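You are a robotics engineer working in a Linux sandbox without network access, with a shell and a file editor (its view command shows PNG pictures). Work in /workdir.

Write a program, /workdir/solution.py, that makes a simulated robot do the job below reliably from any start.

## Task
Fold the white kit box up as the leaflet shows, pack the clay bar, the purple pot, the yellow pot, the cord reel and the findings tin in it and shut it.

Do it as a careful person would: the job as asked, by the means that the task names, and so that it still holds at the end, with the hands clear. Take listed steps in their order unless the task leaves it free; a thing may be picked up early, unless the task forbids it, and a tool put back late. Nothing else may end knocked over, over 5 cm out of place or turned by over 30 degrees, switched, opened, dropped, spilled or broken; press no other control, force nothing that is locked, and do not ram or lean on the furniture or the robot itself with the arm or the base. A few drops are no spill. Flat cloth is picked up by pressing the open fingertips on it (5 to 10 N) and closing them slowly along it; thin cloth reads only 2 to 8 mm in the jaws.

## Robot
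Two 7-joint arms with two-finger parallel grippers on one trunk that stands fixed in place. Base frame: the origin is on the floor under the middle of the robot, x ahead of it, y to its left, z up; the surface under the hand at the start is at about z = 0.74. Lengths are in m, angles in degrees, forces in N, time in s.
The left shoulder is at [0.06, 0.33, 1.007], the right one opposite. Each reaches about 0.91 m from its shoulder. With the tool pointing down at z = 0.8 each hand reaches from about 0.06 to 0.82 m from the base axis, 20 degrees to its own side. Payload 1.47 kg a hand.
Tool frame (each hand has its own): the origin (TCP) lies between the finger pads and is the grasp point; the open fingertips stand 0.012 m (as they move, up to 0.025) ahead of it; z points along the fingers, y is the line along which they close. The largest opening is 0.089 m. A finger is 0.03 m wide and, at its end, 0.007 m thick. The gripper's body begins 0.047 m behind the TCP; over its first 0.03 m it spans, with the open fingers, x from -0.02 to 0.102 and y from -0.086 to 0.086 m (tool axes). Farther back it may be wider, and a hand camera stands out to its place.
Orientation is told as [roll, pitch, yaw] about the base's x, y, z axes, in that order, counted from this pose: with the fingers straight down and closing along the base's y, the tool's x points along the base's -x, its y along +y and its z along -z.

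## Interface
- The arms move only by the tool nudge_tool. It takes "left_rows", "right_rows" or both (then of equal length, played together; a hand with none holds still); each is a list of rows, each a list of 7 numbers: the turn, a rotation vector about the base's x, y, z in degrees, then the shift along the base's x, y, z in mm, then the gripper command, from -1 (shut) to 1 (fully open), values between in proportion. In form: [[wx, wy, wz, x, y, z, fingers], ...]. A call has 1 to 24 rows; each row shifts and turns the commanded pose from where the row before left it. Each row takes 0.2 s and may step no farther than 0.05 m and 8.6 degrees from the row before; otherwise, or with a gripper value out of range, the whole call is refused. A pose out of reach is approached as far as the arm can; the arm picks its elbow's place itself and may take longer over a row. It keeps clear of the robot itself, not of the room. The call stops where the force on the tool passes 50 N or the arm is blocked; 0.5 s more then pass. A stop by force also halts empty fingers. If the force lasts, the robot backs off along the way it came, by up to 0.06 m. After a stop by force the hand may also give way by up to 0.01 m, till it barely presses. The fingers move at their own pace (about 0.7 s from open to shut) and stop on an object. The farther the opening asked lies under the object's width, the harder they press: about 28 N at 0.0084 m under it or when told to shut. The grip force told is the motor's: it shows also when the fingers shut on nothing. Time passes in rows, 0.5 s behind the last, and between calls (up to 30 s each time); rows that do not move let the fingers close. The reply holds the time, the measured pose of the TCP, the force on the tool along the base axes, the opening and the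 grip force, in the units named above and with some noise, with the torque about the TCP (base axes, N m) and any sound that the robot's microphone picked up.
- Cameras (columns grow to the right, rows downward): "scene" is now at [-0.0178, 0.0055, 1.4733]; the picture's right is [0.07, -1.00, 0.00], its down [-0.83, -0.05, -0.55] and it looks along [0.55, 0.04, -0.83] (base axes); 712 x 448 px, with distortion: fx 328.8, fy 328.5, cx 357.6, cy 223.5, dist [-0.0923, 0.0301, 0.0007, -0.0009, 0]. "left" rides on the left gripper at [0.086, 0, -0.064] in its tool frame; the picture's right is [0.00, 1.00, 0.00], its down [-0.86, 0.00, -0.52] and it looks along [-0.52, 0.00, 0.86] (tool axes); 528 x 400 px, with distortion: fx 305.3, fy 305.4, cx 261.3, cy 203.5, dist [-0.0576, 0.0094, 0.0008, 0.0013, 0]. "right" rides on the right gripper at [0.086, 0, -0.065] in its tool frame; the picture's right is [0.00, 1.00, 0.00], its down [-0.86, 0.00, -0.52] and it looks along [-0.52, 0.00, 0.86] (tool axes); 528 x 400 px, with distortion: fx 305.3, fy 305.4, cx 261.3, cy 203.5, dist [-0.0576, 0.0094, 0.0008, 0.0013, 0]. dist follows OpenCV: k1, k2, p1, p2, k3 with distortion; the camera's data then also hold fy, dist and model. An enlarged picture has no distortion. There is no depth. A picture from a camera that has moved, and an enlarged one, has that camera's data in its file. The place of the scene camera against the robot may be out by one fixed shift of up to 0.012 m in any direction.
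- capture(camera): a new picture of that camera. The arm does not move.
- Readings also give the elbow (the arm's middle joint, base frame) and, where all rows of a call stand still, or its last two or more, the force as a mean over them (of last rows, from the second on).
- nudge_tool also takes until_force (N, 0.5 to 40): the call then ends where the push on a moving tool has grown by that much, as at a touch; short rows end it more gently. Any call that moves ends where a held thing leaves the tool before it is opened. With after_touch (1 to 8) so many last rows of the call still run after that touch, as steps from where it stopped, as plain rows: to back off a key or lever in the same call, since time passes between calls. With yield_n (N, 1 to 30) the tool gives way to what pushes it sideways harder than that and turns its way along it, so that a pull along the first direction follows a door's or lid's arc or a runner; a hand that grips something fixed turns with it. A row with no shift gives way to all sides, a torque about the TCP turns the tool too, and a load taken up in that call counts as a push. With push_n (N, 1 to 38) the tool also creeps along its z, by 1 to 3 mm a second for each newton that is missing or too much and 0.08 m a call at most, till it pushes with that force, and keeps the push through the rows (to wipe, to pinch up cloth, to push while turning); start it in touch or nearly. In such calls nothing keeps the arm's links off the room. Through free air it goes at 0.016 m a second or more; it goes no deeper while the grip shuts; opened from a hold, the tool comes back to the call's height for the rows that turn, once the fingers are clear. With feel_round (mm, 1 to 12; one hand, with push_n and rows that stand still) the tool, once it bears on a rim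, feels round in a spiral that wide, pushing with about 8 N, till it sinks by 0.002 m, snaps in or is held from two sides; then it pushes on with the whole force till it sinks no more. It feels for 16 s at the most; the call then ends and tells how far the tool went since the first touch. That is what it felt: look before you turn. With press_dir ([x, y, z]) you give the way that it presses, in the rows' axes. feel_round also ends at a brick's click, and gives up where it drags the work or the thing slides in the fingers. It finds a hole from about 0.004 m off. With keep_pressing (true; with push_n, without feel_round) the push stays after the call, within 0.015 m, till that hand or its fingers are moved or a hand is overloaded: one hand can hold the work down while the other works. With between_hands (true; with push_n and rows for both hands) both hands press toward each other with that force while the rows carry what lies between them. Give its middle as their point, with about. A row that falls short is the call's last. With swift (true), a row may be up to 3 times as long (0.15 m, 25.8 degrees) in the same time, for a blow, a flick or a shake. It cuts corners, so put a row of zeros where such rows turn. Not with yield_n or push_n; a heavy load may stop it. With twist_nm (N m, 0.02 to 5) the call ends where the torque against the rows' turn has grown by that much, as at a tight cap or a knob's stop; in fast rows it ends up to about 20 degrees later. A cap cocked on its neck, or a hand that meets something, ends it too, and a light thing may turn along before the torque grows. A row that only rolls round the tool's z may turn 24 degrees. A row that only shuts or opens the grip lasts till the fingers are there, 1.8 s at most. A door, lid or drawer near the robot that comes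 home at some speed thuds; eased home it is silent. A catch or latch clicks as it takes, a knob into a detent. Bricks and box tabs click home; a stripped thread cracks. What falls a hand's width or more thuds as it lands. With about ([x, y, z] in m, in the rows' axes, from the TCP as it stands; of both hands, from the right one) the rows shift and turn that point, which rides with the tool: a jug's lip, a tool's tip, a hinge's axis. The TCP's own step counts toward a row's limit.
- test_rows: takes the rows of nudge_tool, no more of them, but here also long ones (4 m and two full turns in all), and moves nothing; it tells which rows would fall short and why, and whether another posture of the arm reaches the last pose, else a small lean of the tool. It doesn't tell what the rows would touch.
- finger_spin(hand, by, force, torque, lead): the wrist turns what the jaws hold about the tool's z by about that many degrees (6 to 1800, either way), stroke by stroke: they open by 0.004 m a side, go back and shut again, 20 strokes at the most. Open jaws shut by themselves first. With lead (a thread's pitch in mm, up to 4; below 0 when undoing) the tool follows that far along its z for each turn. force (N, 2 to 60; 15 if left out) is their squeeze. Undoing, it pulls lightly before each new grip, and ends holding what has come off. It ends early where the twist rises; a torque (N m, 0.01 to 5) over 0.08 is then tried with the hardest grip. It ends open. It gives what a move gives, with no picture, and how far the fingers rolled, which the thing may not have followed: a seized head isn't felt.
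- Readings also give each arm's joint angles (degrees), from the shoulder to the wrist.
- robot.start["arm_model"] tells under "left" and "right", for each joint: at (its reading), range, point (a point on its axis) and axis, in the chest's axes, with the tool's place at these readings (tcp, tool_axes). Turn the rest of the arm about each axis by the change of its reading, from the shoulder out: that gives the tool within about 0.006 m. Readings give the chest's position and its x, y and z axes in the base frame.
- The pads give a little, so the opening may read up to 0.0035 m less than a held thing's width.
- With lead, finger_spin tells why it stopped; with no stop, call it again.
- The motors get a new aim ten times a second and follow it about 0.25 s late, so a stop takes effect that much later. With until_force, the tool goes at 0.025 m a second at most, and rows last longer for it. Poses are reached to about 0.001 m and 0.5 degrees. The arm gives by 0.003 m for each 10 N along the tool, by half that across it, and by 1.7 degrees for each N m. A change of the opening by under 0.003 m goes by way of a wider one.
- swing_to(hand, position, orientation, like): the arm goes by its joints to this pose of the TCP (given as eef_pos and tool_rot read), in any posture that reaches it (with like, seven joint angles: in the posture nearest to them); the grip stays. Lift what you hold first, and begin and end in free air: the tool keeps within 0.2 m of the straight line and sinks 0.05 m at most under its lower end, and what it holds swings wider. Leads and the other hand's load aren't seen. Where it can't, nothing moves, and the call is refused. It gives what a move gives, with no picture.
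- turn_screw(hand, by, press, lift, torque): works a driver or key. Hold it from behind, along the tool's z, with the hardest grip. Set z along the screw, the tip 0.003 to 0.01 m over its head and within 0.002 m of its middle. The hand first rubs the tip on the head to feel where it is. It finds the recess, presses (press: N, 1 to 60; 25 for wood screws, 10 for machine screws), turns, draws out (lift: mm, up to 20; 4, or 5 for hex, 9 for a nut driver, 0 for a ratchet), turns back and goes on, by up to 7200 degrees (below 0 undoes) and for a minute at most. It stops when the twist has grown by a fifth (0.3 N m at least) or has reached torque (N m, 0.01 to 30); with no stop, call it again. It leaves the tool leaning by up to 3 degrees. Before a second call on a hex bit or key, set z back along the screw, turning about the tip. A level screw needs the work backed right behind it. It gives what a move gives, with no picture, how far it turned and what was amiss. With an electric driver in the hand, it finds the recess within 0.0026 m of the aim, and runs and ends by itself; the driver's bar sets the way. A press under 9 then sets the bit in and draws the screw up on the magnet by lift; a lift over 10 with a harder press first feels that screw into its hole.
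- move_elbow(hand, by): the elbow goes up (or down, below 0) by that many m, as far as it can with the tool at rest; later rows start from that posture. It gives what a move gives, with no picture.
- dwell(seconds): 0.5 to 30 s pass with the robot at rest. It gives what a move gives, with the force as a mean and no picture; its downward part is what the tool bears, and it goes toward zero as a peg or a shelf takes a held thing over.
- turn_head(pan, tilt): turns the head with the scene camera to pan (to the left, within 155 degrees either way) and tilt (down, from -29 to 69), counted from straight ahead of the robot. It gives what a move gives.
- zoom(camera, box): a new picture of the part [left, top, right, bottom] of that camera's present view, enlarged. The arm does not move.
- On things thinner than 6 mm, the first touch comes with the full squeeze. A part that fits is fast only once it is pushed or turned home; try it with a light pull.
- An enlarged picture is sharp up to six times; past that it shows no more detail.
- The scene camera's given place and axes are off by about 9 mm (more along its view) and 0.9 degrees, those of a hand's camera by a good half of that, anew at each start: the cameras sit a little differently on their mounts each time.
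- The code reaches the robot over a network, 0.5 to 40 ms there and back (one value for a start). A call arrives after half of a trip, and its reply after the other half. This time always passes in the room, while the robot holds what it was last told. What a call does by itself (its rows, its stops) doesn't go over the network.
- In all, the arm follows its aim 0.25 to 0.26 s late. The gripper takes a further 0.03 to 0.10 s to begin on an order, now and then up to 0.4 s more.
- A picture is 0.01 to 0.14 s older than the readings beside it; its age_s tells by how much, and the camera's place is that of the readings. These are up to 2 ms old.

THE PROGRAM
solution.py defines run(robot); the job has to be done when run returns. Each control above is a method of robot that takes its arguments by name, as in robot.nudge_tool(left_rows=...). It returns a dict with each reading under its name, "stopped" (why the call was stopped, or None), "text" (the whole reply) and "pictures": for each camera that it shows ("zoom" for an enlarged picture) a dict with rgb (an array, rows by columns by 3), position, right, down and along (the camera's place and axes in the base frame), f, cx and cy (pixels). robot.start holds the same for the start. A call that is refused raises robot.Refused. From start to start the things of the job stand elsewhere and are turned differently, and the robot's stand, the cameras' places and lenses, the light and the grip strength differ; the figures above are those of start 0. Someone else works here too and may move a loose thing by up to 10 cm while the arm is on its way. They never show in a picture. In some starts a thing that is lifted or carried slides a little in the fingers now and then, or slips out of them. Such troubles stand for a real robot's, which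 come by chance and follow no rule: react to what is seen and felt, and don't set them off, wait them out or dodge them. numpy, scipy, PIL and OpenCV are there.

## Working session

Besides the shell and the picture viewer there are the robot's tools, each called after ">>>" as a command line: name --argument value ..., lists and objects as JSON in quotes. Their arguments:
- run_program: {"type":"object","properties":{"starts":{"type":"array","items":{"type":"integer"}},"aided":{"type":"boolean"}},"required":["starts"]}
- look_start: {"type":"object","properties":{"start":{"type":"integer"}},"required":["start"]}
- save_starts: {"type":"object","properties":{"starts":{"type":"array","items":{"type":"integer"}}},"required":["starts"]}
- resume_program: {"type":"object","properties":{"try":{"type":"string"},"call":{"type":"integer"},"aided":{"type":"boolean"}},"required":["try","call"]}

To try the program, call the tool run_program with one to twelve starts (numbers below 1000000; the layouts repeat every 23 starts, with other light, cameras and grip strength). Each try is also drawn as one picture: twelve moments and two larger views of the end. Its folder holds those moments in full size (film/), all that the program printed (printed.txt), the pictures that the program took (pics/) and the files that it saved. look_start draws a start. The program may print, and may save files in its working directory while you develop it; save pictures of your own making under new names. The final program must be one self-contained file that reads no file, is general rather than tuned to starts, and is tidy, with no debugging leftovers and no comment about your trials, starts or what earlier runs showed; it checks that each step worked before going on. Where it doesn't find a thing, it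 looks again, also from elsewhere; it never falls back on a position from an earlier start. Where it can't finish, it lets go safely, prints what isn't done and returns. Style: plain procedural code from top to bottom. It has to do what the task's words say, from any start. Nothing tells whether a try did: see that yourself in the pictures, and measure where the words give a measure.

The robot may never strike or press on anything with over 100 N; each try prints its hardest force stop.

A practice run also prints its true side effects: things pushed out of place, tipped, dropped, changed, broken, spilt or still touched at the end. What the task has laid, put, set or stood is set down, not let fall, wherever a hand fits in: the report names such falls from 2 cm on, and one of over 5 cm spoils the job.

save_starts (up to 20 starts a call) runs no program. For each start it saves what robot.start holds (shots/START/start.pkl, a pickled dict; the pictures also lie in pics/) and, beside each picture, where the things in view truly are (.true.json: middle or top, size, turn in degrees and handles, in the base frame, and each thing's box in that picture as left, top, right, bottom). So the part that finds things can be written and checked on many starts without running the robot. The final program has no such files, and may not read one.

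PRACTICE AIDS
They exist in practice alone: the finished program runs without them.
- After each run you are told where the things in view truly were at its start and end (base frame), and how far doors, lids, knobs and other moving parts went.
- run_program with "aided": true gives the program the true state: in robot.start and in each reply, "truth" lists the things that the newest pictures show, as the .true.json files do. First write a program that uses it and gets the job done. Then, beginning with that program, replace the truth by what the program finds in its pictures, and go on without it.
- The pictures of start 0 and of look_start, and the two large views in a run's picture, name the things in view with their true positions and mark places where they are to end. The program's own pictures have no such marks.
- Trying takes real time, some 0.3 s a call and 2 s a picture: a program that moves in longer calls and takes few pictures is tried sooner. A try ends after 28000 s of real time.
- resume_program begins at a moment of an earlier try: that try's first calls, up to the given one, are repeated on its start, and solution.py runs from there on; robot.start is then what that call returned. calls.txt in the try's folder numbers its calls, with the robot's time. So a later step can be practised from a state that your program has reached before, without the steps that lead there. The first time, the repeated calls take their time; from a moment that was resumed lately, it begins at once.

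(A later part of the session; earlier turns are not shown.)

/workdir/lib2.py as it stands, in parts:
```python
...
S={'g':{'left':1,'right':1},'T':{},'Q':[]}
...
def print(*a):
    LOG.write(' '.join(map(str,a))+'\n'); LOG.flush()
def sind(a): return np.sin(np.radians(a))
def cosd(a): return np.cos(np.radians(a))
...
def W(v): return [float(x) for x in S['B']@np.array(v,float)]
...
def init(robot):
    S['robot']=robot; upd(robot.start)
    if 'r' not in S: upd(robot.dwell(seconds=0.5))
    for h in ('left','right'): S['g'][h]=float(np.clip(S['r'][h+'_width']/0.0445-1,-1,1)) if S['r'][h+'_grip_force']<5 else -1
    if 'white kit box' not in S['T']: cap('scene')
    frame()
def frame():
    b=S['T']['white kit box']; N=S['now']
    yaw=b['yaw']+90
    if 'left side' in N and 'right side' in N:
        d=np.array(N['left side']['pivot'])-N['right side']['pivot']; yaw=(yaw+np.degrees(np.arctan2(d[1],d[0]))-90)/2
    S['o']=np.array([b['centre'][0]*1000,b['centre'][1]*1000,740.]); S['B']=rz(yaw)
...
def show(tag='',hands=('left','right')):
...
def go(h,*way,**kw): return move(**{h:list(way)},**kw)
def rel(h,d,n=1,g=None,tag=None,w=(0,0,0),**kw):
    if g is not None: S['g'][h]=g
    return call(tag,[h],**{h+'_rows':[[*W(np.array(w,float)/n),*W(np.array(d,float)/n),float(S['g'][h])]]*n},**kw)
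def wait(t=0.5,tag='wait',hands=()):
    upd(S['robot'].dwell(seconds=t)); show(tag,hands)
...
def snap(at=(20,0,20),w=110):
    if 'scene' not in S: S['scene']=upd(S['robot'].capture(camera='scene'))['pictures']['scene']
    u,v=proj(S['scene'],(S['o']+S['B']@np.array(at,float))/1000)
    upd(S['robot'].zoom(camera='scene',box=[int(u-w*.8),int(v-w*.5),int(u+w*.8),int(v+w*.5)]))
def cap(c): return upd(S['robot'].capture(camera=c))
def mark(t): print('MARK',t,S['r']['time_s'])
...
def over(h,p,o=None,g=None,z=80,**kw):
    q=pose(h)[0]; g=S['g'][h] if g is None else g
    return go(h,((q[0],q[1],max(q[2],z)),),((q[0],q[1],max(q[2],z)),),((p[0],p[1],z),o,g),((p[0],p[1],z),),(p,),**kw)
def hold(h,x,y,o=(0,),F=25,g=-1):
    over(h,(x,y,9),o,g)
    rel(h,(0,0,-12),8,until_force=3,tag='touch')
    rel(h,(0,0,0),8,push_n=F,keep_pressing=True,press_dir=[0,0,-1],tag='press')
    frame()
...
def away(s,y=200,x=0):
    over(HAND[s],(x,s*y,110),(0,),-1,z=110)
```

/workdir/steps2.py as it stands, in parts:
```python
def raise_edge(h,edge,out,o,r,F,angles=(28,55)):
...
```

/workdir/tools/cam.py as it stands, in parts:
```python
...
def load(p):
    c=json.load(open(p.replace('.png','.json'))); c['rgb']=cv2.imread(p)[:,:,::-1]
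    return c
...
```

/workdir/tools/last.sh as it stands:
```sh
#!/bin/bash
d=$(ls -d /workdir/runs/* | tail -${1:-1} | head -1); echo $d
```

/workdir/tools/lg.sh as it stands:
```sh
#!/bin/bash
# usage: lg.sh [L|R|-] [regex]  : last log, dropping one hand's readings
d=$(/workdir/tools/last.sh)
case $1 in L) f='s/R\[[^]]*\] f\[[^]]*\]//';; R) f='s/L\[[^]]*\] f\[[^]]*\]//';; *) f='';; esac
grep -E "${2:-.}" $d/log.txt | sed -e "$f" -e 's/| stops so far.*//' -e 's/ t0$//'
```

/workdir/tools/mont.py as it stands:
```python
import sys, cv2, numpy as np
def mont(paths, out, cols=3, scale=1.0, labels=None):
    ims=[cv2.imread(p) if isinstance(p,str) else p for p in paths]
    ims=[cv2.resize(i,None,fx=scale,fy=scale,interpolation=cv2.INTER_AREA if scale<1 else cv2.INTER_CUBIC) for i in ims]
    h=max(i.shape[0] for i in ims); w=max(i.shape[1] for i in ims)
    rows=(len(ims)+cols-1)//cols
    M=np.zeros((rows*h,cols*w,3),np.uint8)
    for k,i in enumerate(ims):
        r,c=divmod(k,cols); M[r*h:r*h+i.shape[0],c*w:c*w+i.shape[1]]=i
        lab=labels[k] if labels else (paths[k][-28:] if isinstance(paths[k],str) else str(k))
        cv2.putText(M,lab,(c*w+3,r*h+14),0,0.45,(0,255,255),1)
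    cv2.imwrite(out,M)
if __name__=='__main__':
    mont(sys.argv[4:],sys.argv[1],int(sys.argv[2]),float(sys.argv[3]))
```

```bash
cd /workdir; python3 -c "
import json
for t in json.load(open('shots/1/pics/000_scene.true.json'))['things']:
    print(t)
" | cut -c1-420; python3 tools/mont.py view/a.png 2 1.3 runs/032_start1/pics/160_right.png runs/032_start1/pics/164_right.png runs/032_start1/film/06_233s.png runs/032_start1/pics/138_zoom.png
```

```text
{'name': 'white kit box', 'centre': [0.452, 0.022, 0.741], 'size': [0.178, 0.153, 0.003], 'yaw': -93.0, 'tilt': 0, 'foot_top_z': [0.74, 0.743], 'box': [319, 224, 391, 275]}
{'name': 'clay bar', 'centre': [0.616, -0.189, 0.751], 'size': [0.07, 0.028, 0.022], 'yaw': 156.0, 'tilt': 0, 'foot_top_z': [0.74, 0.762], 'box': [421, 190, 437, 213]}
{'name': 'white kit box inside', 'top': [0.453, 0.022, 0.743], 'size': [0.151, 0.116], 'yaw': -93.0}
{'name': 'purple pot', 'centre': [0.814, -0.069, 0.752], 'size': [0.039, 0.039, 0.025], 'yaw': 102.0, 'tilt': 0, 'foot_top_z': [0.74, 0.765], 'box': [381, 150, 392, 163]}
{'name': 'yellow pot', 'centre': [0.819, -0.151, 0.752], 'size': [0.039, 0.039, 0.025], 'yaw': -52.0, 'tilt': 0, 'foot_top_z': [0.74, 0.765], 'box': [405, 149, 417, 162]}
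{'name': 'cord reel', 'centre': [0.519, -0.214, 0.752], 'size': [0.04, 0.04, 0.024], 'yaw': 44.0, 'tilt': 0, 'foot_top_z': [0.74, 0.764], 'box': [434, 219, 450, 236]}
{'name': 'findings tin', 'centre': [0.431, -0.196, 0.75], 'size': [0.044, 0.044, 0.02], 'yaw': 174.0, 'tilt': 0, 'foot_top_z': [0.74, 0.76], 'box': [430, 245, 448, 263]}
{'name': 'white kit box left side', 'centre': [0.457, 0.136, 0.741], 'moves': 'turns', 'axis': [1.0, -0.05, 0.0], 'pivot': [0.456, 0.111, 0.741], 'now': 0.0, 'shut_open': [90.0, 0.0], 'box': [301, 224, 327, 270]}
{'name': 'white kit box left front ear', 'centre': [0.355, 0.141, 0.741], 'handles': [[0.332, 0.132, 0.741]], 'moves': 'turns', 'axis': [0.05, 1.0, 0.0], 'pivot': [0.384, 0.14, 0.741], 'now': -0.0, 'shut_open': [90.0, 0.0], 'box': [300, 269, 319, 291]}
{'name': 'white kit box left back ear', 'centre': [0.558, 0.13, 0.741], 'handles': [[0.578, 0.119, 0.741]], 'moves': 'turns', 'axis': [-0.05, -1.0, 0.0], 'pivot': [0.531, 0.133, 0.741], 'now': 0.0, 'shut_open': [90.0, 0.0], 'box': [311, 209, 329, 224]}
{'name': 'white kit box front wall', 'centre': [0.35, 0.027, 0.741], 'moves': 'turns', 'axis': [0.05, 1.0, 0.0], 'pivot': [0.375, 0.026, 0.741], 'now': -0.0, 'shut_open': [90.0, 0.0], 'box': [316, 271, 390, 294]}
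{'name': 'white kit box back wall', 'centre': [0.553, 0.017, 0.741], 'moves': 'turns', 'axis': [-0.05, -1.0, 0.0], 'pivot': [0.528, 0.018, 0.741], 'now': -0.0, 'shut_open': [90.0, 0.0], 'box': [328, 210, 391, 227]}
{'name': 'white kit box wall top', 'centre': [0.323, 0.029, 0.741], 'moves': 'turns', 'axis': [0.05, 1.0, 0.0], 'pivot': [0.326, 0.029, 0.741], 'now': -0.0, 'shut_open': [90.0, 0.0], 'box': [318, 288, 388, 295]}
{'name': 'white kit box inner wall', 'centre': [0.295, 0.03, 0.741], 'handles': [[0.279, 0.031, 0.741]], 'moves': 'turns', 'axis': [0.05, 1.0, 0.0], 'pivot': [0.319, 0.029, 0.741], 'now': 0.0, 'shut_open': [90.0, 0.0], 'box': [316, 291, 388, 315]}
{'name': 'white kit box right side', 'centre': [0.446, -0.091, 0.741], 'moves': 'turns', 'axis': [-1.0, 0.05, 0.0], 'pivot': [0.447, -0.067, 0.741], 'now': 0.0, 'shut_open': [90.0, 0.0], 'box': [390, 228, 409, 275]}
{'name': 'leaflet', 'centre': [0.61, -0.359, 0.873], 'size': [0.42, 0.193, 0.265], 'yaw': -180.0, 'tilt': 0, 'foot_top_z': [0.74, 1.005], 'box': [443, 87, 572, 268]}
```

View /workdir/view/a.png

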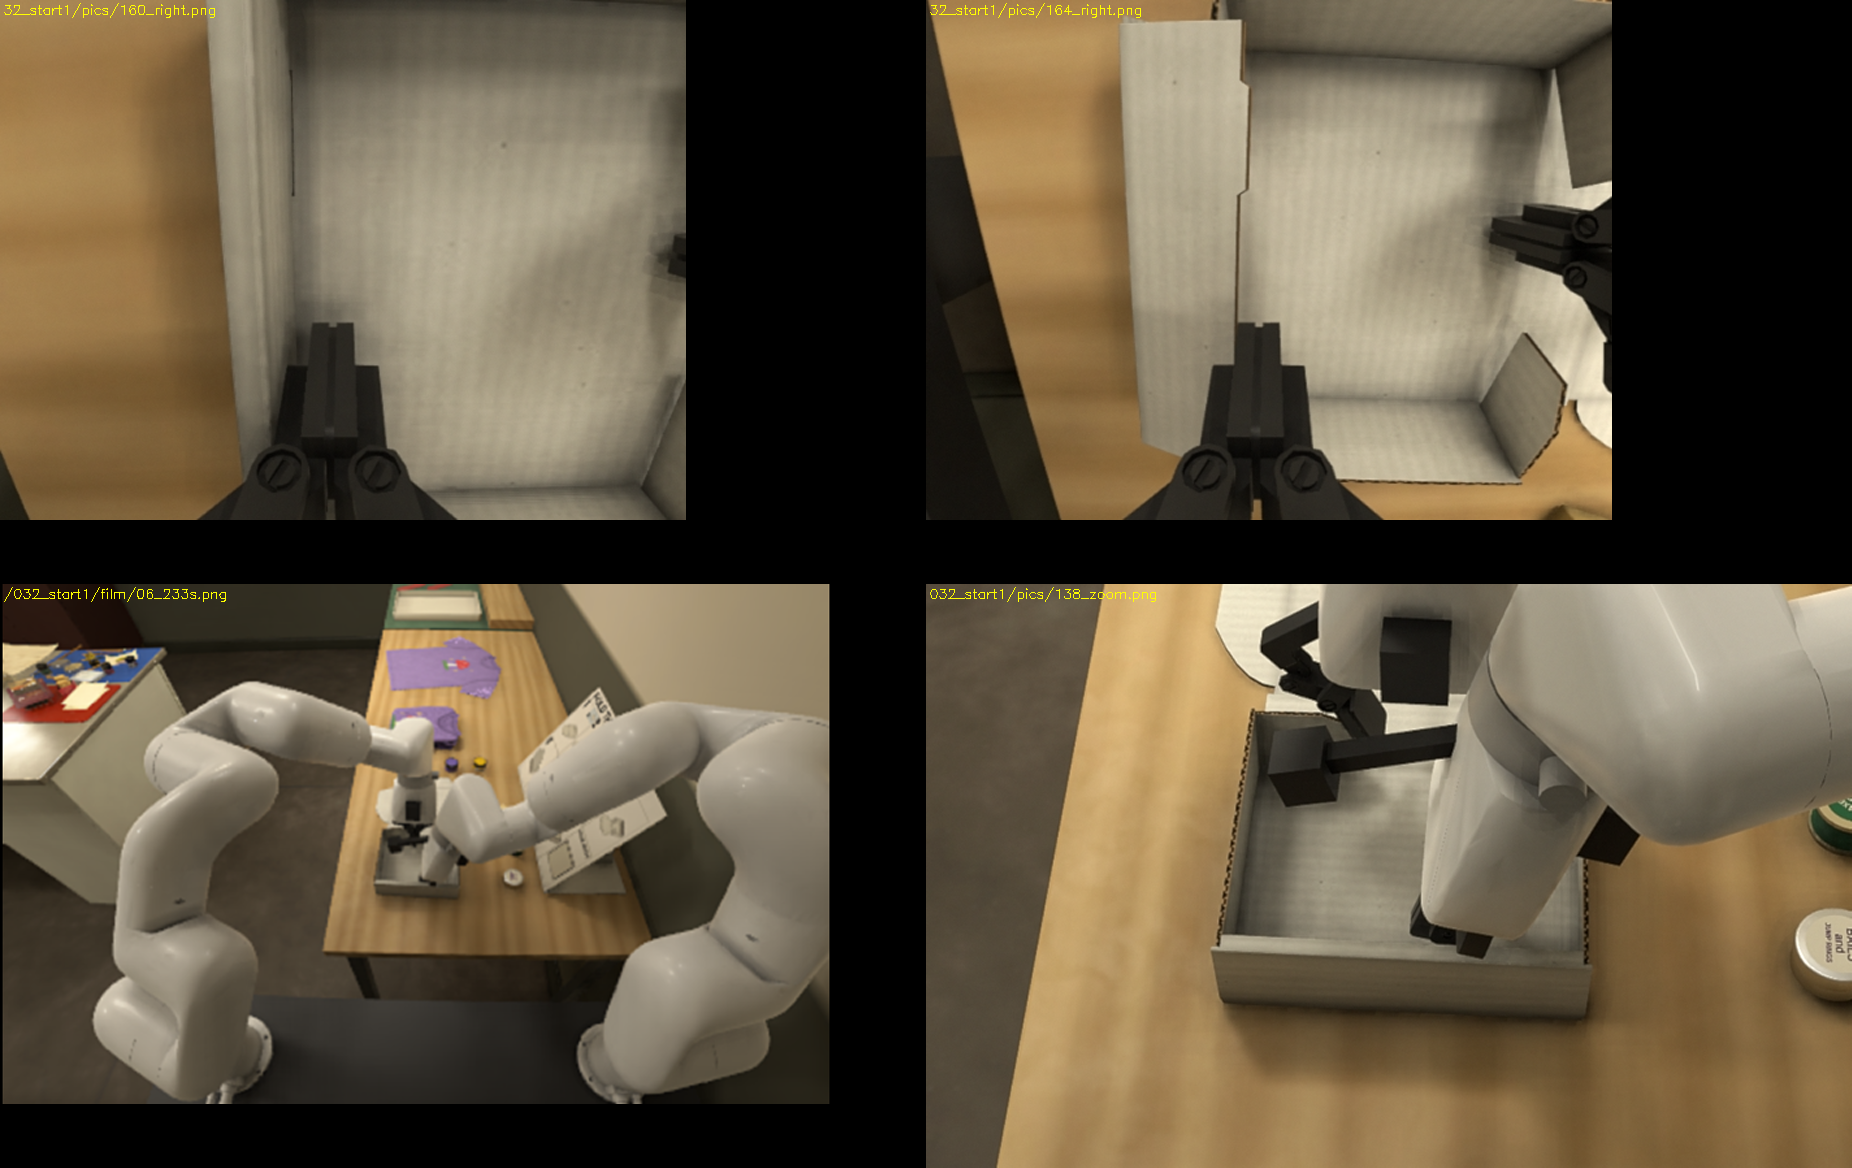

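```bash
cd /workdir; tail -28 runs/032_start1/calls.txt | cut -c1-150; cat lib2.py steps2.py > solution.py; cat >> solution.py <<E
def run(robot):
    init(robot); snap(); h='right'; show('s')
    for k in range(6):
        r=rel(h,(0,0,-2),2,tag='down',push_n=20,press_dir=W((-1,0,0)))
        if 'click' in r['text']: break
    cap(h)
    rel(h,(20,0,0),3,tag='off'); rel(h,(0,0,70),3,tag='off'); cap(h)
E
```

```text
102 216.9 s nudge_tool
103 221.3 s nudge_tool
104 221.3 s capture
105 221.3 s zoom
106 222.5 s nudge_tool
107 224.4 s nudge_tool
108 227.1 s nudge_tool
109 228.4 s nudge_tool
110 230.6 s nudge_tool
111 231.5 s nudge_tool
112 232.4 s nudge_tool
113 233.3 s nudge_tool
114 234.2 s nudge_tool
115 235.2 s nudge_tool
116 236.1 s nudge_tool
117 237.0 s nudge_tool
118 237.9 s nudge_tool
119 238.9 s nudge_tool
120 239.8 s nudge_tool
121 240.7 s nudge_tool
122 241.6 s nudge_tool
123 242.5 s nudge_tool
124 243.5 s nudge_tool
125 244.4 s nudge_tool
126 244.4 s capture
127 245.5 s nudge_tool
128 246.7 s nudge_tool
129 246.7 s capture
```

>>> resume_program --try "032_start1" --call 122 --aided true

```text
start 1: the program ran to its end; ended at 250 s after 12 calls; force stops 0; side effects: kit box back is still touched; picture: runs/033_start1/film.png
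truly, at the start (base frame, m): white kit box middle [0.452, 0.022, 0.741], turned -93.0 degrees; clay bar middle [0.616, -0.189, 0.751], turned 156.0 degrees; white kit box inside top [0.453, 0.022, 0.743], turned -93.0 degrees; purple pot middle [0.814, -0.069, 0.752], turned 102.0 degrees; yellow pot middle [0.819, -0.151, 0.752], turned -52.0 degrees; cord reel middle [0.519, -0.214, 0.752], turned 44.0 degrees; findings tin middle [0.431, -0.196, 0.75], turned 174.0 degrees; white kit box left side middle [0.457, 0.136, 0.741], turned to 0.0 degrees (shut 90.0, open 0.0); white kit box left front ear middle [0.355, 0.141, 0.741], turned to -0.0 degrees (shut 90.0, open 0.0); white kit box left back ear middle [0.558, 0.13, 0.741], turned to 0.0 degrees (shut 90.0, open 0.0); white kit box front wall middle [0.35, 0.027, 0.741], turned to -0.0 degrees (shut 90.0, open 0.0); white kit box back wall middle [0.553, 0.017, 0.741], turned to -0.0 degrees (shut 90.0, open 0.0); white kit box wall top middle [0.323, 0.029, 0.741], turned to -0.0 degrees (shut 90.0, open 0.0); white kit box inner wall middle [0.295, 0.03, 0.741], turned to 0.0 degrees (shut 90.0, open 0.0); white kit box right side middle [0.446, -0.091, 0.741], turned to 0.0 degrees (shut 90.0, open 0.0); leaflet middle [0.61, -0.359, 0.873], turned -180.0 degrees
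truly, at the end (base frame, m): white kit box middle [0.461, 0.018, 0.741], turned -94.0 degrees; clay bar middle [0.616, -0.189, 0.751], turned 156.0 degrees; white kit box inside top [0.463, 0.018, 0.743], turned -94.0 degrees; purple pot middle [0.814, -0.069, 0.752], turned 102.0 degrees; cord reel middle [0.519, -0.214, 0.752], turned 44.0 degrees; findings tin middle [0.431, -0.196, 0.75], turned 174.0 degrees; white kit box back wall middle [0.562, 0.01, 0.741], turned to 0.2 degrees (shut 90.0, open 0.0); white kit box left back ear middle [0.544, 0.075, 0.767], turned to 78.9 degrees (shut 90.0, open 0.0); white kit box wall top middle [0.388, 0.024, 0.792], turned to 69.9 degrees (shut 90.0, open 0.0); white kit box inner wall middle [0.392, 0.023, 0.769], turned to 107.3 degrees (shut 90.0, open 0.0); white kit box right back ear middle [0.531, -0.05, 0.767], turned to 86.0 degrees (shut 90.0, open 0.0); white kit box front wall middle [0.384, 0.024, 0.766], turned to 89.7 degrees (shut 90.0, open 0.0); white kit box right front ear middle [0.383, -0.037, 0.767], turned to 89.6 degrees (shut 90.0, open 0.0); white kit box left side middle [0.468, 0.107, 0.766], turned to 88.3 degrees (shut 90.0, open 0.0); white kit box right side middle [0.454, -0.071, 0.766], turned to 88.3 degrees (shut 90.0, open 0.0); white kit box left front ear middle [0.392, 0.084, 0.767], turned to 89.6 degrees (shut 90.0, open 0.0)
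truly, parts that move: white kit box left side turns from 90 (shut) to 0 (open) degrees: 0 at the start, 0 to 91.6 on the way, 88.3 at the end; white kit box left front ear turns from 90 (shut) to 0 (open) degrees: -0 at the start, -0 to 89.6 on the way, 89.6 at the end; white kit box left back ear turns from 90 (shut) to 0 (open) degrees: 0 at the start, 0 to 88 on the way, 78.9 at the end; white kit box front wall turns from 90 (shut) to 0 (open) degrees: -0 at the start, -0 to 89.7 on the way, 89.7 at the end; white kit box back wall turns from 90 (shut) to 0 (open) degrees: -0 at the start, -0 to 1.7 on the way, 0.2 at the end; white kit box wall top turns from 90 (shut) to 0 (open) degrees: -0 at the start, -0 to 84.8 on the way, 69.9 at the end; white kit box inner wall turns from 90 (shut) to 0 (open) degrees: 0 at the start, 0 to 107.5 on the way, 107.3 at the end; white kit box right side turns from 90 (shut) to 0 (open) degrees: 0 at the start, 0 to 91.6 on the way, 88.3 at the end
```

```bash
cd /workdir; tools/lg.sh R
```

```text
[242] s:  R[-53.7 -17.4 17.9] f[21.2 4.3 -5.2] LS88 RS88 LF90 RF90 LB79 RB86 FW90 WT70 IW106 BW1 box[0 0 3] y-94 t1
[243] down: R[-54.7 -17.1 15.9] f[19.5 4. -5.9] IW107 
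[244] down: R[-55. -17.2 15.5] f[19. 2.6 -1. ] BW0 box[-1 0 1] y-94
[244] down: R[-55.1 -17.1 15.5] f[16.3 1. 4.6] 
[245] down: R[-55.1 -17.1 15.5] f[19.1 -0.4 6.7] 
[246] down: R[-55.1 -17.1 15.5] f[17.2 -1. 11.5] 
[247] down: R[-55.2 -17.1 15.5] f[18.4 -2.3 15.1] 
[248] off: R[-50. -17.4 7.9] f[2.2 0.5 9. ] 
[250] off: R[-52.4 -18.7 72.8] f[-0.3 0.2 -0.1] 
```

```bash
cd /workdir; tail -4 runs/033_start1/calls.txt | cut -c1-150; cat lib2.py steps2.py > solution.py; cat >> solution.py <<E
def run(robot):
    init(robot); snap(); h='right'; show('s')
    o=(90,0,-15)
    go(h,((-72,-20,80),o,-0.3),((-72,-20,80),),((-72,-20,80),),tag='over')
    go(h,((-72,-20,22),o),tag='in'); cap(h)
    rel(h,(0,0,0),1,g=-1,tag='shut'); cap(h)
    for k in range(6):
        r=rel(h,(0,0,-1.5),2,tag='down')
        if 'click' in r['text']: break
    cap(h)
    rel(h,(0,0,0),3,g=-0.3,tag='open'); rel(h,(0,0,70),3,tag='off'); cap(h)
E
```

```text
131 247.3 s capture
132 248.4 s nudge_tool
133 249.5 s nudge_tool
134 249.5 s capture
```

>>> resume_program --try "033_start1" --call 133 --aided true

```text
start 1: the program ran to its end; ended at 252 s after 5 calls; force stops 1, the hardest at 52 N; side effects: kit box inner is still touched; kit box back is still touched; picture: runs/034_start1/film.png
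truly, at the start (base frame, m): white kit box middle [0.452, 0.022, 0.741], turned -93.0 degrees; clay bar middle [0.616, -0.189, 0.751], turned 156.0 degrees; white kit box inside top [0.453, 0.022, 0.743], turned -93.0 degrees; purple pot middle [0.814, -0.069, 0.752], turned 102.0 degrees; yellow pot middle [0.819, -0.151, 0.752], turned -52.0 degrees; cord reel middle [0.519, -0.214, 0.752], turned 44.0 degrees; findings tin middle [0.431, -0.196, 0.75], turned 174.0 degrees; white kit box left side middle [0.457, 0.136, 0.741], turned to 0.0 degrees (shut 90.0, open 0.0); white kit box left front ear middle [0.355, 0.141, 0.741], turned to -0.0 degrees (shut 90.0, open 0.0); white kit box left back ear middle [0.558, 0.13, 0.741], turned to 0.0 degrees (shut 90.0, open 0.0); white kit box front wall middle [0.35, 0.027, 0.741], turned to -0.0 degrees (shut 90.0, open 0.0); white kit box back wall middle [0.553, 0.017, 0.741], turned to -0.0 degrees (shut 90.0, open 0.0); white kit box wall top middle [0.323, 0.029, 0.741], turned to -0.0 degrees (shut 90.0, open 0.0); white kit box inner wall middle [0.295, 0.03, 0.741], turned to 0.0 degrees (shut 90.0, open 0.0); white kit box right side middle [0.446, -0.091, 0.741], turned to 0.0 degrees (shut 90.0, open 0.0); leaflet middle [0.61, -0.359, 0.873], turned -180.0 degrees
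truly, at the end (base frame, m): white kit box middle [0.464, 0.018, 0.741], turned -94.0 degrees; white kit box inside top [0.466, 0.018, 0.743], turned -94.0 degrees; purple pot middle [0.814, -0.069, 0.752], turned 102.0 degrees; yellow pot middle [0.819, -0.151, 0.752], turned -52.0 degrees; cord reel middle [0.519, -0.214, 0.752], turned 44.0 degrees; findings tin middle [0.431, -0.196, 0.75], turned 174.0 degrees; white kit box inner wall middle [0.38, 0.025, 0.791], turned to 58.6 degrees (shut 90.0, open 0.0); white kit box back wall middle [0.565, 0.011, 0.741], turned to 0.0 degrees (shut 90.0, open 0.0); white kit box left back ear middle [0.547, 0.078, 0.77], turned to 78.9 degrees (shut 90.0, open 0.0); white kit box wall top middle [0.356, 0.026, 0.781], turned to 57.2 degrees (shut 90.0, open 0.0); white kit box right front ear middle [0.389, -0.04, 0.77], turned to 94.5 degrees (shut 90.0, open 0.0); white kit box front wall middle [0.371, 0.025, 0.76], turned to 47.5 degrees (shut 90.0, open 0.0); white kit box right back ear middle [0.534, -0.052, 0.77], turned to 86.0 degrees (shut 90.0, open 0.0); white kit box left front ear middle [0.399, 0.087, 0.77], turned to 96.0 degrees (shut 90.0, open 0.0); white kit box left side middle [0.471, 0.111, 0.766], turned to 81.5 degrees (shut 90.0, open 0.0); white kit box right side middle [0.457, -0.074, 0.766], turned to 82.1 degrees (shut 90.0, open 0.0)
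truly, parts that move: white kit box left side turns from 90 (shut) to 0 (open) degrees: 0 at the start, 0 to 88.4 on the way, 81.5 at the end; white kit box left front ear turns from 90 (shut) to 0 (open) degrees: -0 at the start, -0 to 96.8 on the way, 96 at the end; white kit box left back ear turns from 90 (shut) to 0 (open) degrees: 0 at the start, 0 to 78.9 on the way, 78.9 at the end; white kit box front wall turns from 90 (shut) to 0 (open) degrees: -0 at the start, -0 to 89.7 on the way, 47.5 at the end; white kit box back wall turns from 90 (shut) to 0 (open) degrees: -0 at the start, -0 to 1.1 on the way, 0 at the end; white kit box wall top turns from 90 (shut) to 0 (open) degrees: -0 at the start, -0 to 70 on the way, 57.2 at the end; white kit box inner wall turns from 90 (shut) to 0 (open) degrees: 0 at the start, 0 to 107.5 on the way, 58.6 at the end; white kit box right side turns from 90 (shut) to 0 (open) degrees: 0 at the start, 0 to 88.4 on the way, 82.1 at the end
```

```bash
cd /workdir; tools/lg.sh R; d=$(tools/last.sh); python3 tools/mont.py view/a.png 2 1.2 $d/pics/*right.png
```

```text
[250] s:  R[-52.2 -18.9 73. ] f[0.5 0.3 0.6] LS88 RS88 LF90 RF90 LB79 RB86 FW90 WT70 IW107 box[0 0 1] y-94
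[251] over: R[-71.7 -20.6 78.8] f[-0.3 -0. 0.1] w31 LS78 RS78 LF86 RF86 FW54 WT45 IW62 
[252] in: R[-64.5 -18.2 57.8] f[-0.2 0.1 2.4] w36 LS82 RS82 LF97 RF95 FW48 WT57 IW58 box[3 0 1] y-94 t0 STOP stopped in row 2 (right hand): the force on the tool passed its limit at 52 N (the readings are from after the stop); the commanded pose is now the measured one[ WARN:0@0.015] global loadsave.cpp:275 findDecoder imread_('/workdir/runs/034_start1/pics/*right.png'): can't open/read file: check file path/integrity
Traceback (most recent call last):
  File "/workdir/tools/mont.py", line 14, in <module>
    mont(sys.argv[4:],sys.argv[1],int(sys.argv[2]),float(sys.argv[3]))
    ~~~~^^^^^^^^^^^^^^^^^^^^^^^^^^^^^^^^^^^^^^^^^^^^^^^^^^^^^^^^^^^^^^
  File "/workdir/tools/mont.py", line 4, in mont
    ims=[cv2.resize(i,None,fx=scale,fy=scale,interpolation=cv2.INTER_AREA if scale<1 else cv2.INTER_CUBIC) for i in ims]
         ~~~~~~~~~~^^^^^^^^^^^^^^^^^^^^^^^^^^^^^^^^^^^^^^^^^^^^^^^^^^^^^^^^^^^^^^^^^^^^^^^^^^^^^^^^^^^^^^^
cv2.error: OpenCV(4.12.0) /io/opencv/modules/imgproc/src/resize.cpp:4208: error: (-215:Assertion failed) !ssize.empty() in function 'resize'
```

View /workdir/view/a.png

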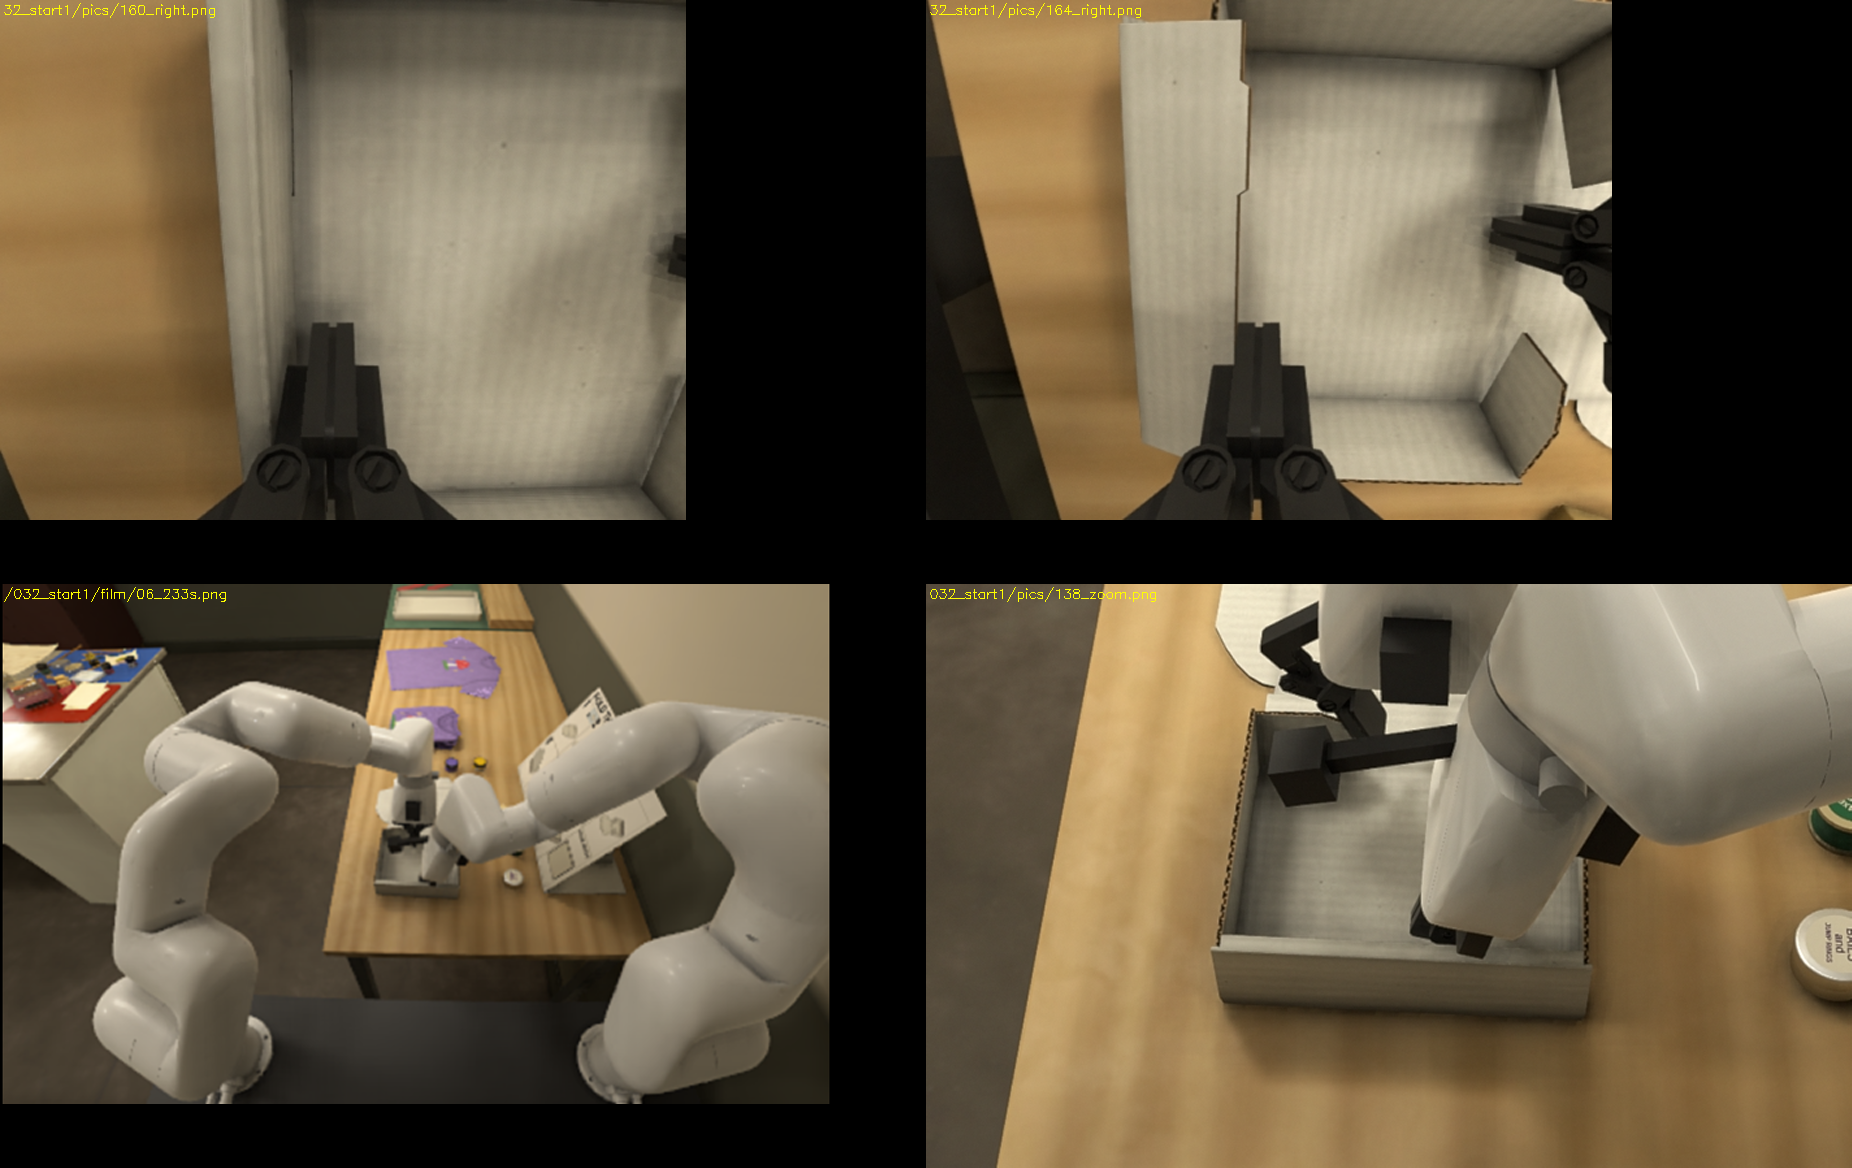

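```bash
cd /workdir; cat lib2.py steps2.py > solution.py; cat >> solution.py <<E
def run(robot):
    init(robot); snap(); h='right'; show('s')
    for k in range(8):
        r=rel(h,(0,0,-2),2,tag='down',push_n=28,press_dir=W((-1,0,0))); N=S['now']; print([N[k]['now'] for k in ('front wall','wall top','inner wall')])
        if 'click' in r['text']: break
    cap(h)
    rel(h,(20,0,8),3,tag='off'); rel(h,(0,0,70),3,tag='off'); wait(5); cap(h)
E
```

```text
(no output)
```

>>> resume_program --try "032_start1" --call 125 --aided true

```text
start 1: the program ran to its end; ended at 260 s after 15 calls; force stops 0; side effects: kit box back is still touched; picture: runs/035_start1/film.png
truly, at the start (base frame, m): white kit box middle [0.452, 0.022, 0.741], turned -93.0 degrees; clay bar middle [0.616, -0.189, 0.751], turned 156.0 degrees; white kit box inside top [0.453, 0.022, 0.743], turned -93.0 degrees; purple pot middle [0.814, -0.069, 0.752], turned 102.0 degrees; yellow pot middle [0.819, -0.151, 0.752], turned -52.0 degrees; cord reel middle [0.519, -0.214, 0.752], turned 44.0 degrees; findings tin middle [0.431, -0.196, 0.75], turned 174.0 degrees; white kit box left side middle [0.457, 0.136, 0.741], turned to 0.0 degrees (shut 90.0, open 0.0); white kit box left front ear middle [0.355, 0.141, 0.741], turned to -0.0 degrees (shut 90.0, open 0.0); white kit box left back ear middle [0.558, 0.13, 0.741], turned to 0.0 degrees (shut 90.0, open 0.0); white kit box front wall middle [0.35, 0.027, 0.741], turned to -0.0 degrees (shut 90.0, open 0.0); white kit box back wall middle [0.553, 0.017, 0.741], turned to -0.0 degrees (shut 90.0, open 0.0); white kit box wall top middle [0.323, 0.029, 0.741], turned to -0.0 degrees (shut 90.0, open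 0.0); white kit box inner wall middle [0.295, 0.03, 0.741], turned to 0.0 degrees (shut 90.0, open 0.0); white kit box right side middle [0.446, -0.091, 0.741], turned to 0.0 degrees (shut 90.0, open 0.0); leaflet middle [0.61, -0.359, 0.873], turned -180.0 degrees
truly, at the end (base frame, m): white kit box middle [0.46, 0.017, 0.741], turned -95.0 degrees; clay bar middle [0.616, -0.189, 0.751], turned 156.0 degrees; white kit box inside top [0.462, 0.017, 0.743], turned -95.0 degrees; purple pot middle [0.814, -0.069, 0.752], turned 102.0 degrees; cord reel middle [0.519, -0.214, 0.752], turned 44.0 degrees; findings tin middle [0.431, -0.196, 0.75], turned 174.0 degrees; white kit box back wall middle [0.561, 0.007, 0.741], turned to 0.2 degrees (shut 90.0, open 0.0); white kit box left back ear middle [0.544, 0.072, 0.766], turned to 78.9 degrees (shut 90.0, open 0.0); white kit box wall top middle [0.387, 0.024, 0.791], turned to 79.6 degrees (shut 90.0, open 0.0); white kit box inner wall middle [0.391, 0.023, 0.768], turned to 99.5 degrees (shut 90.0, open 0.0); white kit box right back ear middle [0.529, -0.052, 0.766], turned to 86.0 degrees (shut 90.0, open 0.0); white kit box front wall middle [0.383, 0.024, 0.766], turned to 89.5 degrees (shut 90.0, open 0.0); white kit box right front ear middle [0.381, -0.036, 0.767], turned to 89.6 degrees (shut 90.0, open 0.0); white kit box left side middle [0.468, 0.106, 0.766], turned to 88.7 degrees (shut 90.0, open 0.0); white kit box left front ear middle [0.393, 0.084, 0.767], turned to 89.6 degrees (shut 90.0, open 0.0); white kit box right side middle [0.451, -0.072, 0.766], turned to 88.7 degrees (shut 90.0, open 0.0)
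truly, parts that move: white kit box left side turns from 90 (shut) to 0 (open) degrees: 0 at the start, 0 to 88.7 on the way, 88.7 at the end; white kit box left front ear turns from 90 (shut) to 0 (open) degrees: -0 at the start, -0 to 89.6 on the way, 89.6 at the end; white kit box left back ear turns from 90 (shut) to 0 (open) degrees: 0 at the start, 0 to 78.9 on the way, 78.9 at the end; white kit box front wall turns from 90 (shut) to 0 (open) degrees: -0 at the start, -0 to 89.9 on the way, 89.5 at the end; white kit box back wall turns from 90 (shut) to 0 (open) degrees: -0 at the start, -0 to 1.1 on the way, 0.2 at the end; white kit box wall top turns from 90 (shut) to 0 (open) degrees: -0 at the start, -0 to 80.4 on the way, 79.6 at the end; white kit box inner wall turns from 90 (shut) to 0 (open) degrees: 0 at the start, 0 to 110.2 on the way, 99.5 at the end; white kit box right side turns from 90 (shut) to 0 (open) degrees: 0 at the start, 0 to 88.7 on the way, 88.7 at the end
```

```bash
cd /workdir; tools/lg.sh R
```

```text
[244] s:  R[-55.4 -18.5 17.8] f[28. 5.9 -7.9] LS88 RS88 LF90 RF90 LB79 RB86 FW90 WT69 IW110 box[0 0 2] y-95
[245] down: R[-56.4 -18.4 16.5] f[25.9 5. -6.7] 
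[89.9, 69.4, 110.2]
[246] down: R[-56.4 -18.4 16.5] f[26.6 3.9 -2.9] 
[89.9, 69.4, 110.1]
[247] down: R[-56.5 -18.4 16.5] f[26.3 2.9 1. ] 
[89.9, 69.6, 110.0]
[248] down: R[-56.6 -18.4 16.4] f[27.7 2.5 2.9] 
[89.8, 70.0, 109.6]
[249] down: R[-56.6 -18.3 16.3] f[26.7 0.4 7.5] WT71 IW108 
[89.8, 71.2, 108.5]
[250] down: R[-56.7 -18.2 16.1] f[27.3 -0.8 9.8] WT73 IW107 
[89.7, 72.9, 106.9]
[251] down: R[-56.7 -18. 16.2] f[26.1 -0.8 14.2] WT75 IW105 
[89.7, 75.1, 104.9]
[252] down: R[-56.9 -18. 15.7] f[26. -4.7 19.4] WT79 IW102 
[89.5, 78.6, 101.5]
[253] off: R[-56.9 -17.7 14.3] f[4.2 -1.1 12.1] WT80 IW100 | heard: click, click
[255] off: R[-58.4 -17.6 77.1] f[0.2 -0.9 0.5] 
[260] wait: box[2 0 1] y-95
```

```bash
cd /workdir; cat tools/lay.py tools/cam.py; python3 tools/lay.py
```

```text
import sys; sys.path.insert(0,'tools')
from cam import *; from mont import mont
ims=[];labs=[]
for n in range(23):
    c=load(f'shots/{n}/pics/000_scene.png'); T={}
    for cam in ('left','right','scene'):
        for t in json.load(open(f'shots/{n}/pics/000_{cam}.true.json'))['things']: T[t['name']]=t
    b=T['white kit box']
    im=ortho(c,b['centre'],b['yaw']+90,(-0.3,0.45),(-0.33,0.25),0.0025,0.742)
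    a=np.radians(b['yaw']+90)
    for s in (1,-1):
        d=np.array([0.06,0.33*s])-b['centre'][:2]; X=d[0]*np.cos(a)+d[1]*np.sin(a); Y=-d[0]*np.sin(a)+d[1]*np.cos(a)
        cv2.circle(im,(int((X+0.3)/0.0025),int((0.25-Y)/0.0025)),int(0.715/0.0025),(0,0,255) if s<0 else (255,0,0),1)
    ims.append(im); labs.append(f"{n} y{(b['yaw']+90+180)%360-180:.0f} ({b['centre'][0]:.2f},{b['centre'][1]:.2f})")
mont(ims,'view/a.png',5,1.0,labs)
import json, cv2, numpy as np
def load(p):
    c=json.load(open(p.replace('.png','.json'))); c['rgb']=cv2.imread(p)[:,:,::-1]
    return c
def proj(c,P):
    P=np.asarray(P,float); d=P-np.array(c['position'])
    z=d@np.array(c['along']); x=d@np.array(c['right'])/z; y=d@np.array(c['down'])/z
    if 'dist' in c:
        k1,k2,p1,p2,k3=c['dist']; r2=x*x+y*y; s=1+k1*r2+k2*r2*r2+k3*r2**3
        x,y=x*s+2*p1*x*y+p2*(r2+2*x*x), y*s+p1*(r2+2*y*y)+2*p2*x*y
    return np.stack([c['f']*x+c['cx'],c.get('fy',c['f'])*y+c['cy']],-1)
def ortho(c,o,yaw,xr,yr,res,z):
    X=np.arange(xr[0],xr[1],res); Y=np.arange(yr[1],yr[0],-res)
    X,Y=np.meshgrid(X,Y); a=np.radians(yaw)
    P=np.stack([o[0]+X*np.cos(a)-Y*np.sin(a),o[1]+X*np.sin(a)+Y*np.cos(a),X*0+z],-1)
    uv=proj(c,P).astype(np.float32)
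    return cv2.remap(np.ascontiguousarray(c['rgb'][:,:,::-1]),uv[...,0],uv[...,1],cv2.INTER_CUBIC)
```

View /workdir/view/a.png

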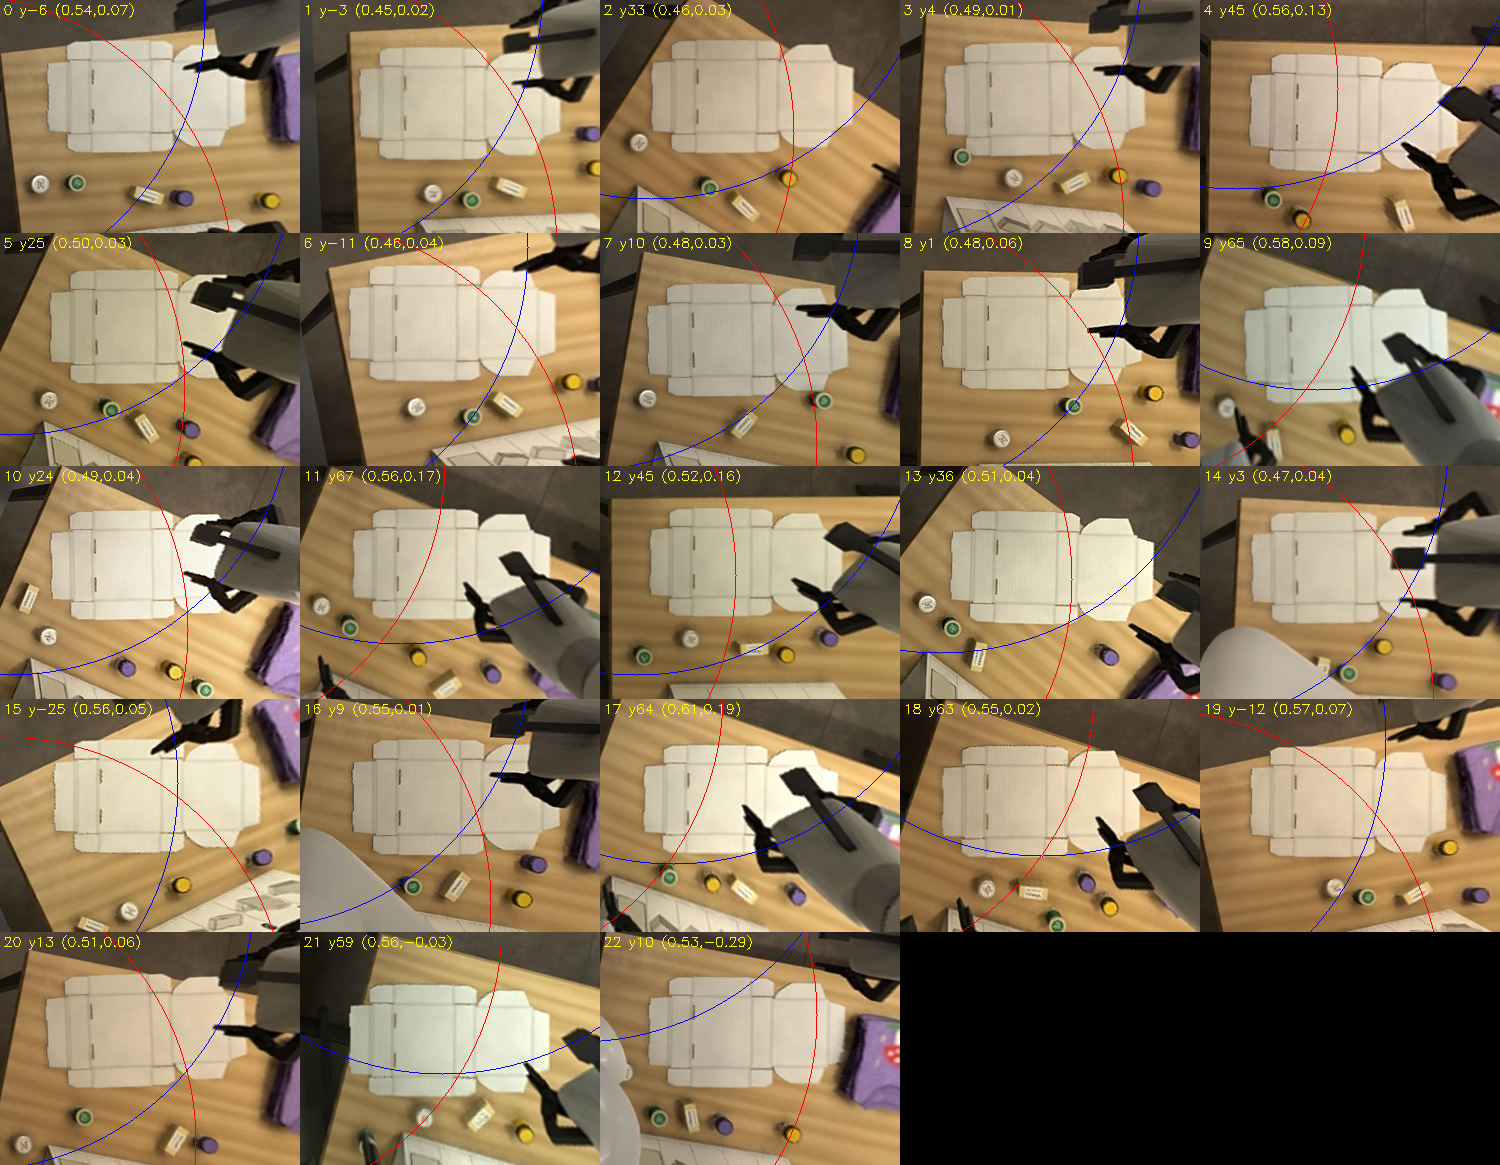

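```bash
cd /workdir; tail -3 runs/035_start1/calls.txt; cat >> steps2.py <<E
def flatten(h,hinge,out,r,top,dw):
    out=np.array(out,float); H=np.array([*hinge,1.5]); way=[(H+out*(r+18)+Z*3,)]
    for a in (30,45,60,75,90): way.append((H+out*(r*cosd(a)+14)+Z*max(3,r*sind(a)-20),))
    for a in np.linspace(100,top,6):
        q=r-13; way.append((H+out*(q*cosd(a)+1.5*sind(a)+np.interp(a,[130,160],[12.5,6]))+Z*(q*sind(a)-1.5*cosd(a)-np.interp(a,[130,160],[8,0])),))
    go(h,*way[:-3],step=12,tag='fold')
    for w in way[-3:]:
        r_=go(h,w,step=12,tag='fold',until_force=15)
        if r_['stopped']: break
    wait(dw,hands=[h])
    go(h,way[8],way[5],(way[4][0]+out*20+50*Z,),step=20,tag='off')
E
cat lib2.py steps2.py > solution.py; cat >> solution.py <<E
def run(robot):
    init(robot); snap(); h='right'; show('s')
    rel('left',(0,0,80),3); away(1,150,50)
    over(h,(-73,0,58),(0,),-1)
    rel(h,(0,0,-8),6,until_force=5,tag='t'); rel(h,(0,0,0),8,push_n=30,press_dir=[0,0,-1],tag='seat'); rel(h,(0,0,30),2,tag='up'); cap(h); frame()
    over(h,(-73,0,80),(90,),-0.3); go(h,((-73,0,25),)); rel(h,(0,0,0),1,g=-1,tag='pinch'); rel(h,(-105,0,0),8,tag='drag'); rel(h,(0,0,0),3,g=-0.3); rel(h,(0,0,70),3); frame()
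    away(-1,150,100); snap((100,0,0),150)
    hold('left',205,45); mark('held')
    raise_edge('right',(210,-126.5),(0,-1,0),(0,),42,14); flatten('right',(210,-84.5),(0,-1,0),42,175,3)
    away(-1,170,200); rel('left',(0,0,80),3); away(1,170,200); snap((150,0,0),150); wait(1)
    hold('right',205,-35); raise_edge('left',(210,126.5),(0,1,0),(0,),42,14); flatten('left',(210,84.5),(0,1,0),42,175,3)
    away(1,170,200); rel('right',(0,0,80),3); away(-1,170,200); snap((150,0,0),150); wait(1)
    hold('left',165,40); raise_edge('right',(308,-35),(1,0,0),(90,0,-10),40,14); flatten('right',(268,-35),(1,0,0),40,175,3)
    away(-1,170,200); rel('left',(0,0,80),3); away(1,170,200); snap((150,0,0),150); wait(5)
E
```

```text
138 254.9 s nudge_tool
139 260.4 s dwell
140 260.4 s capture
```

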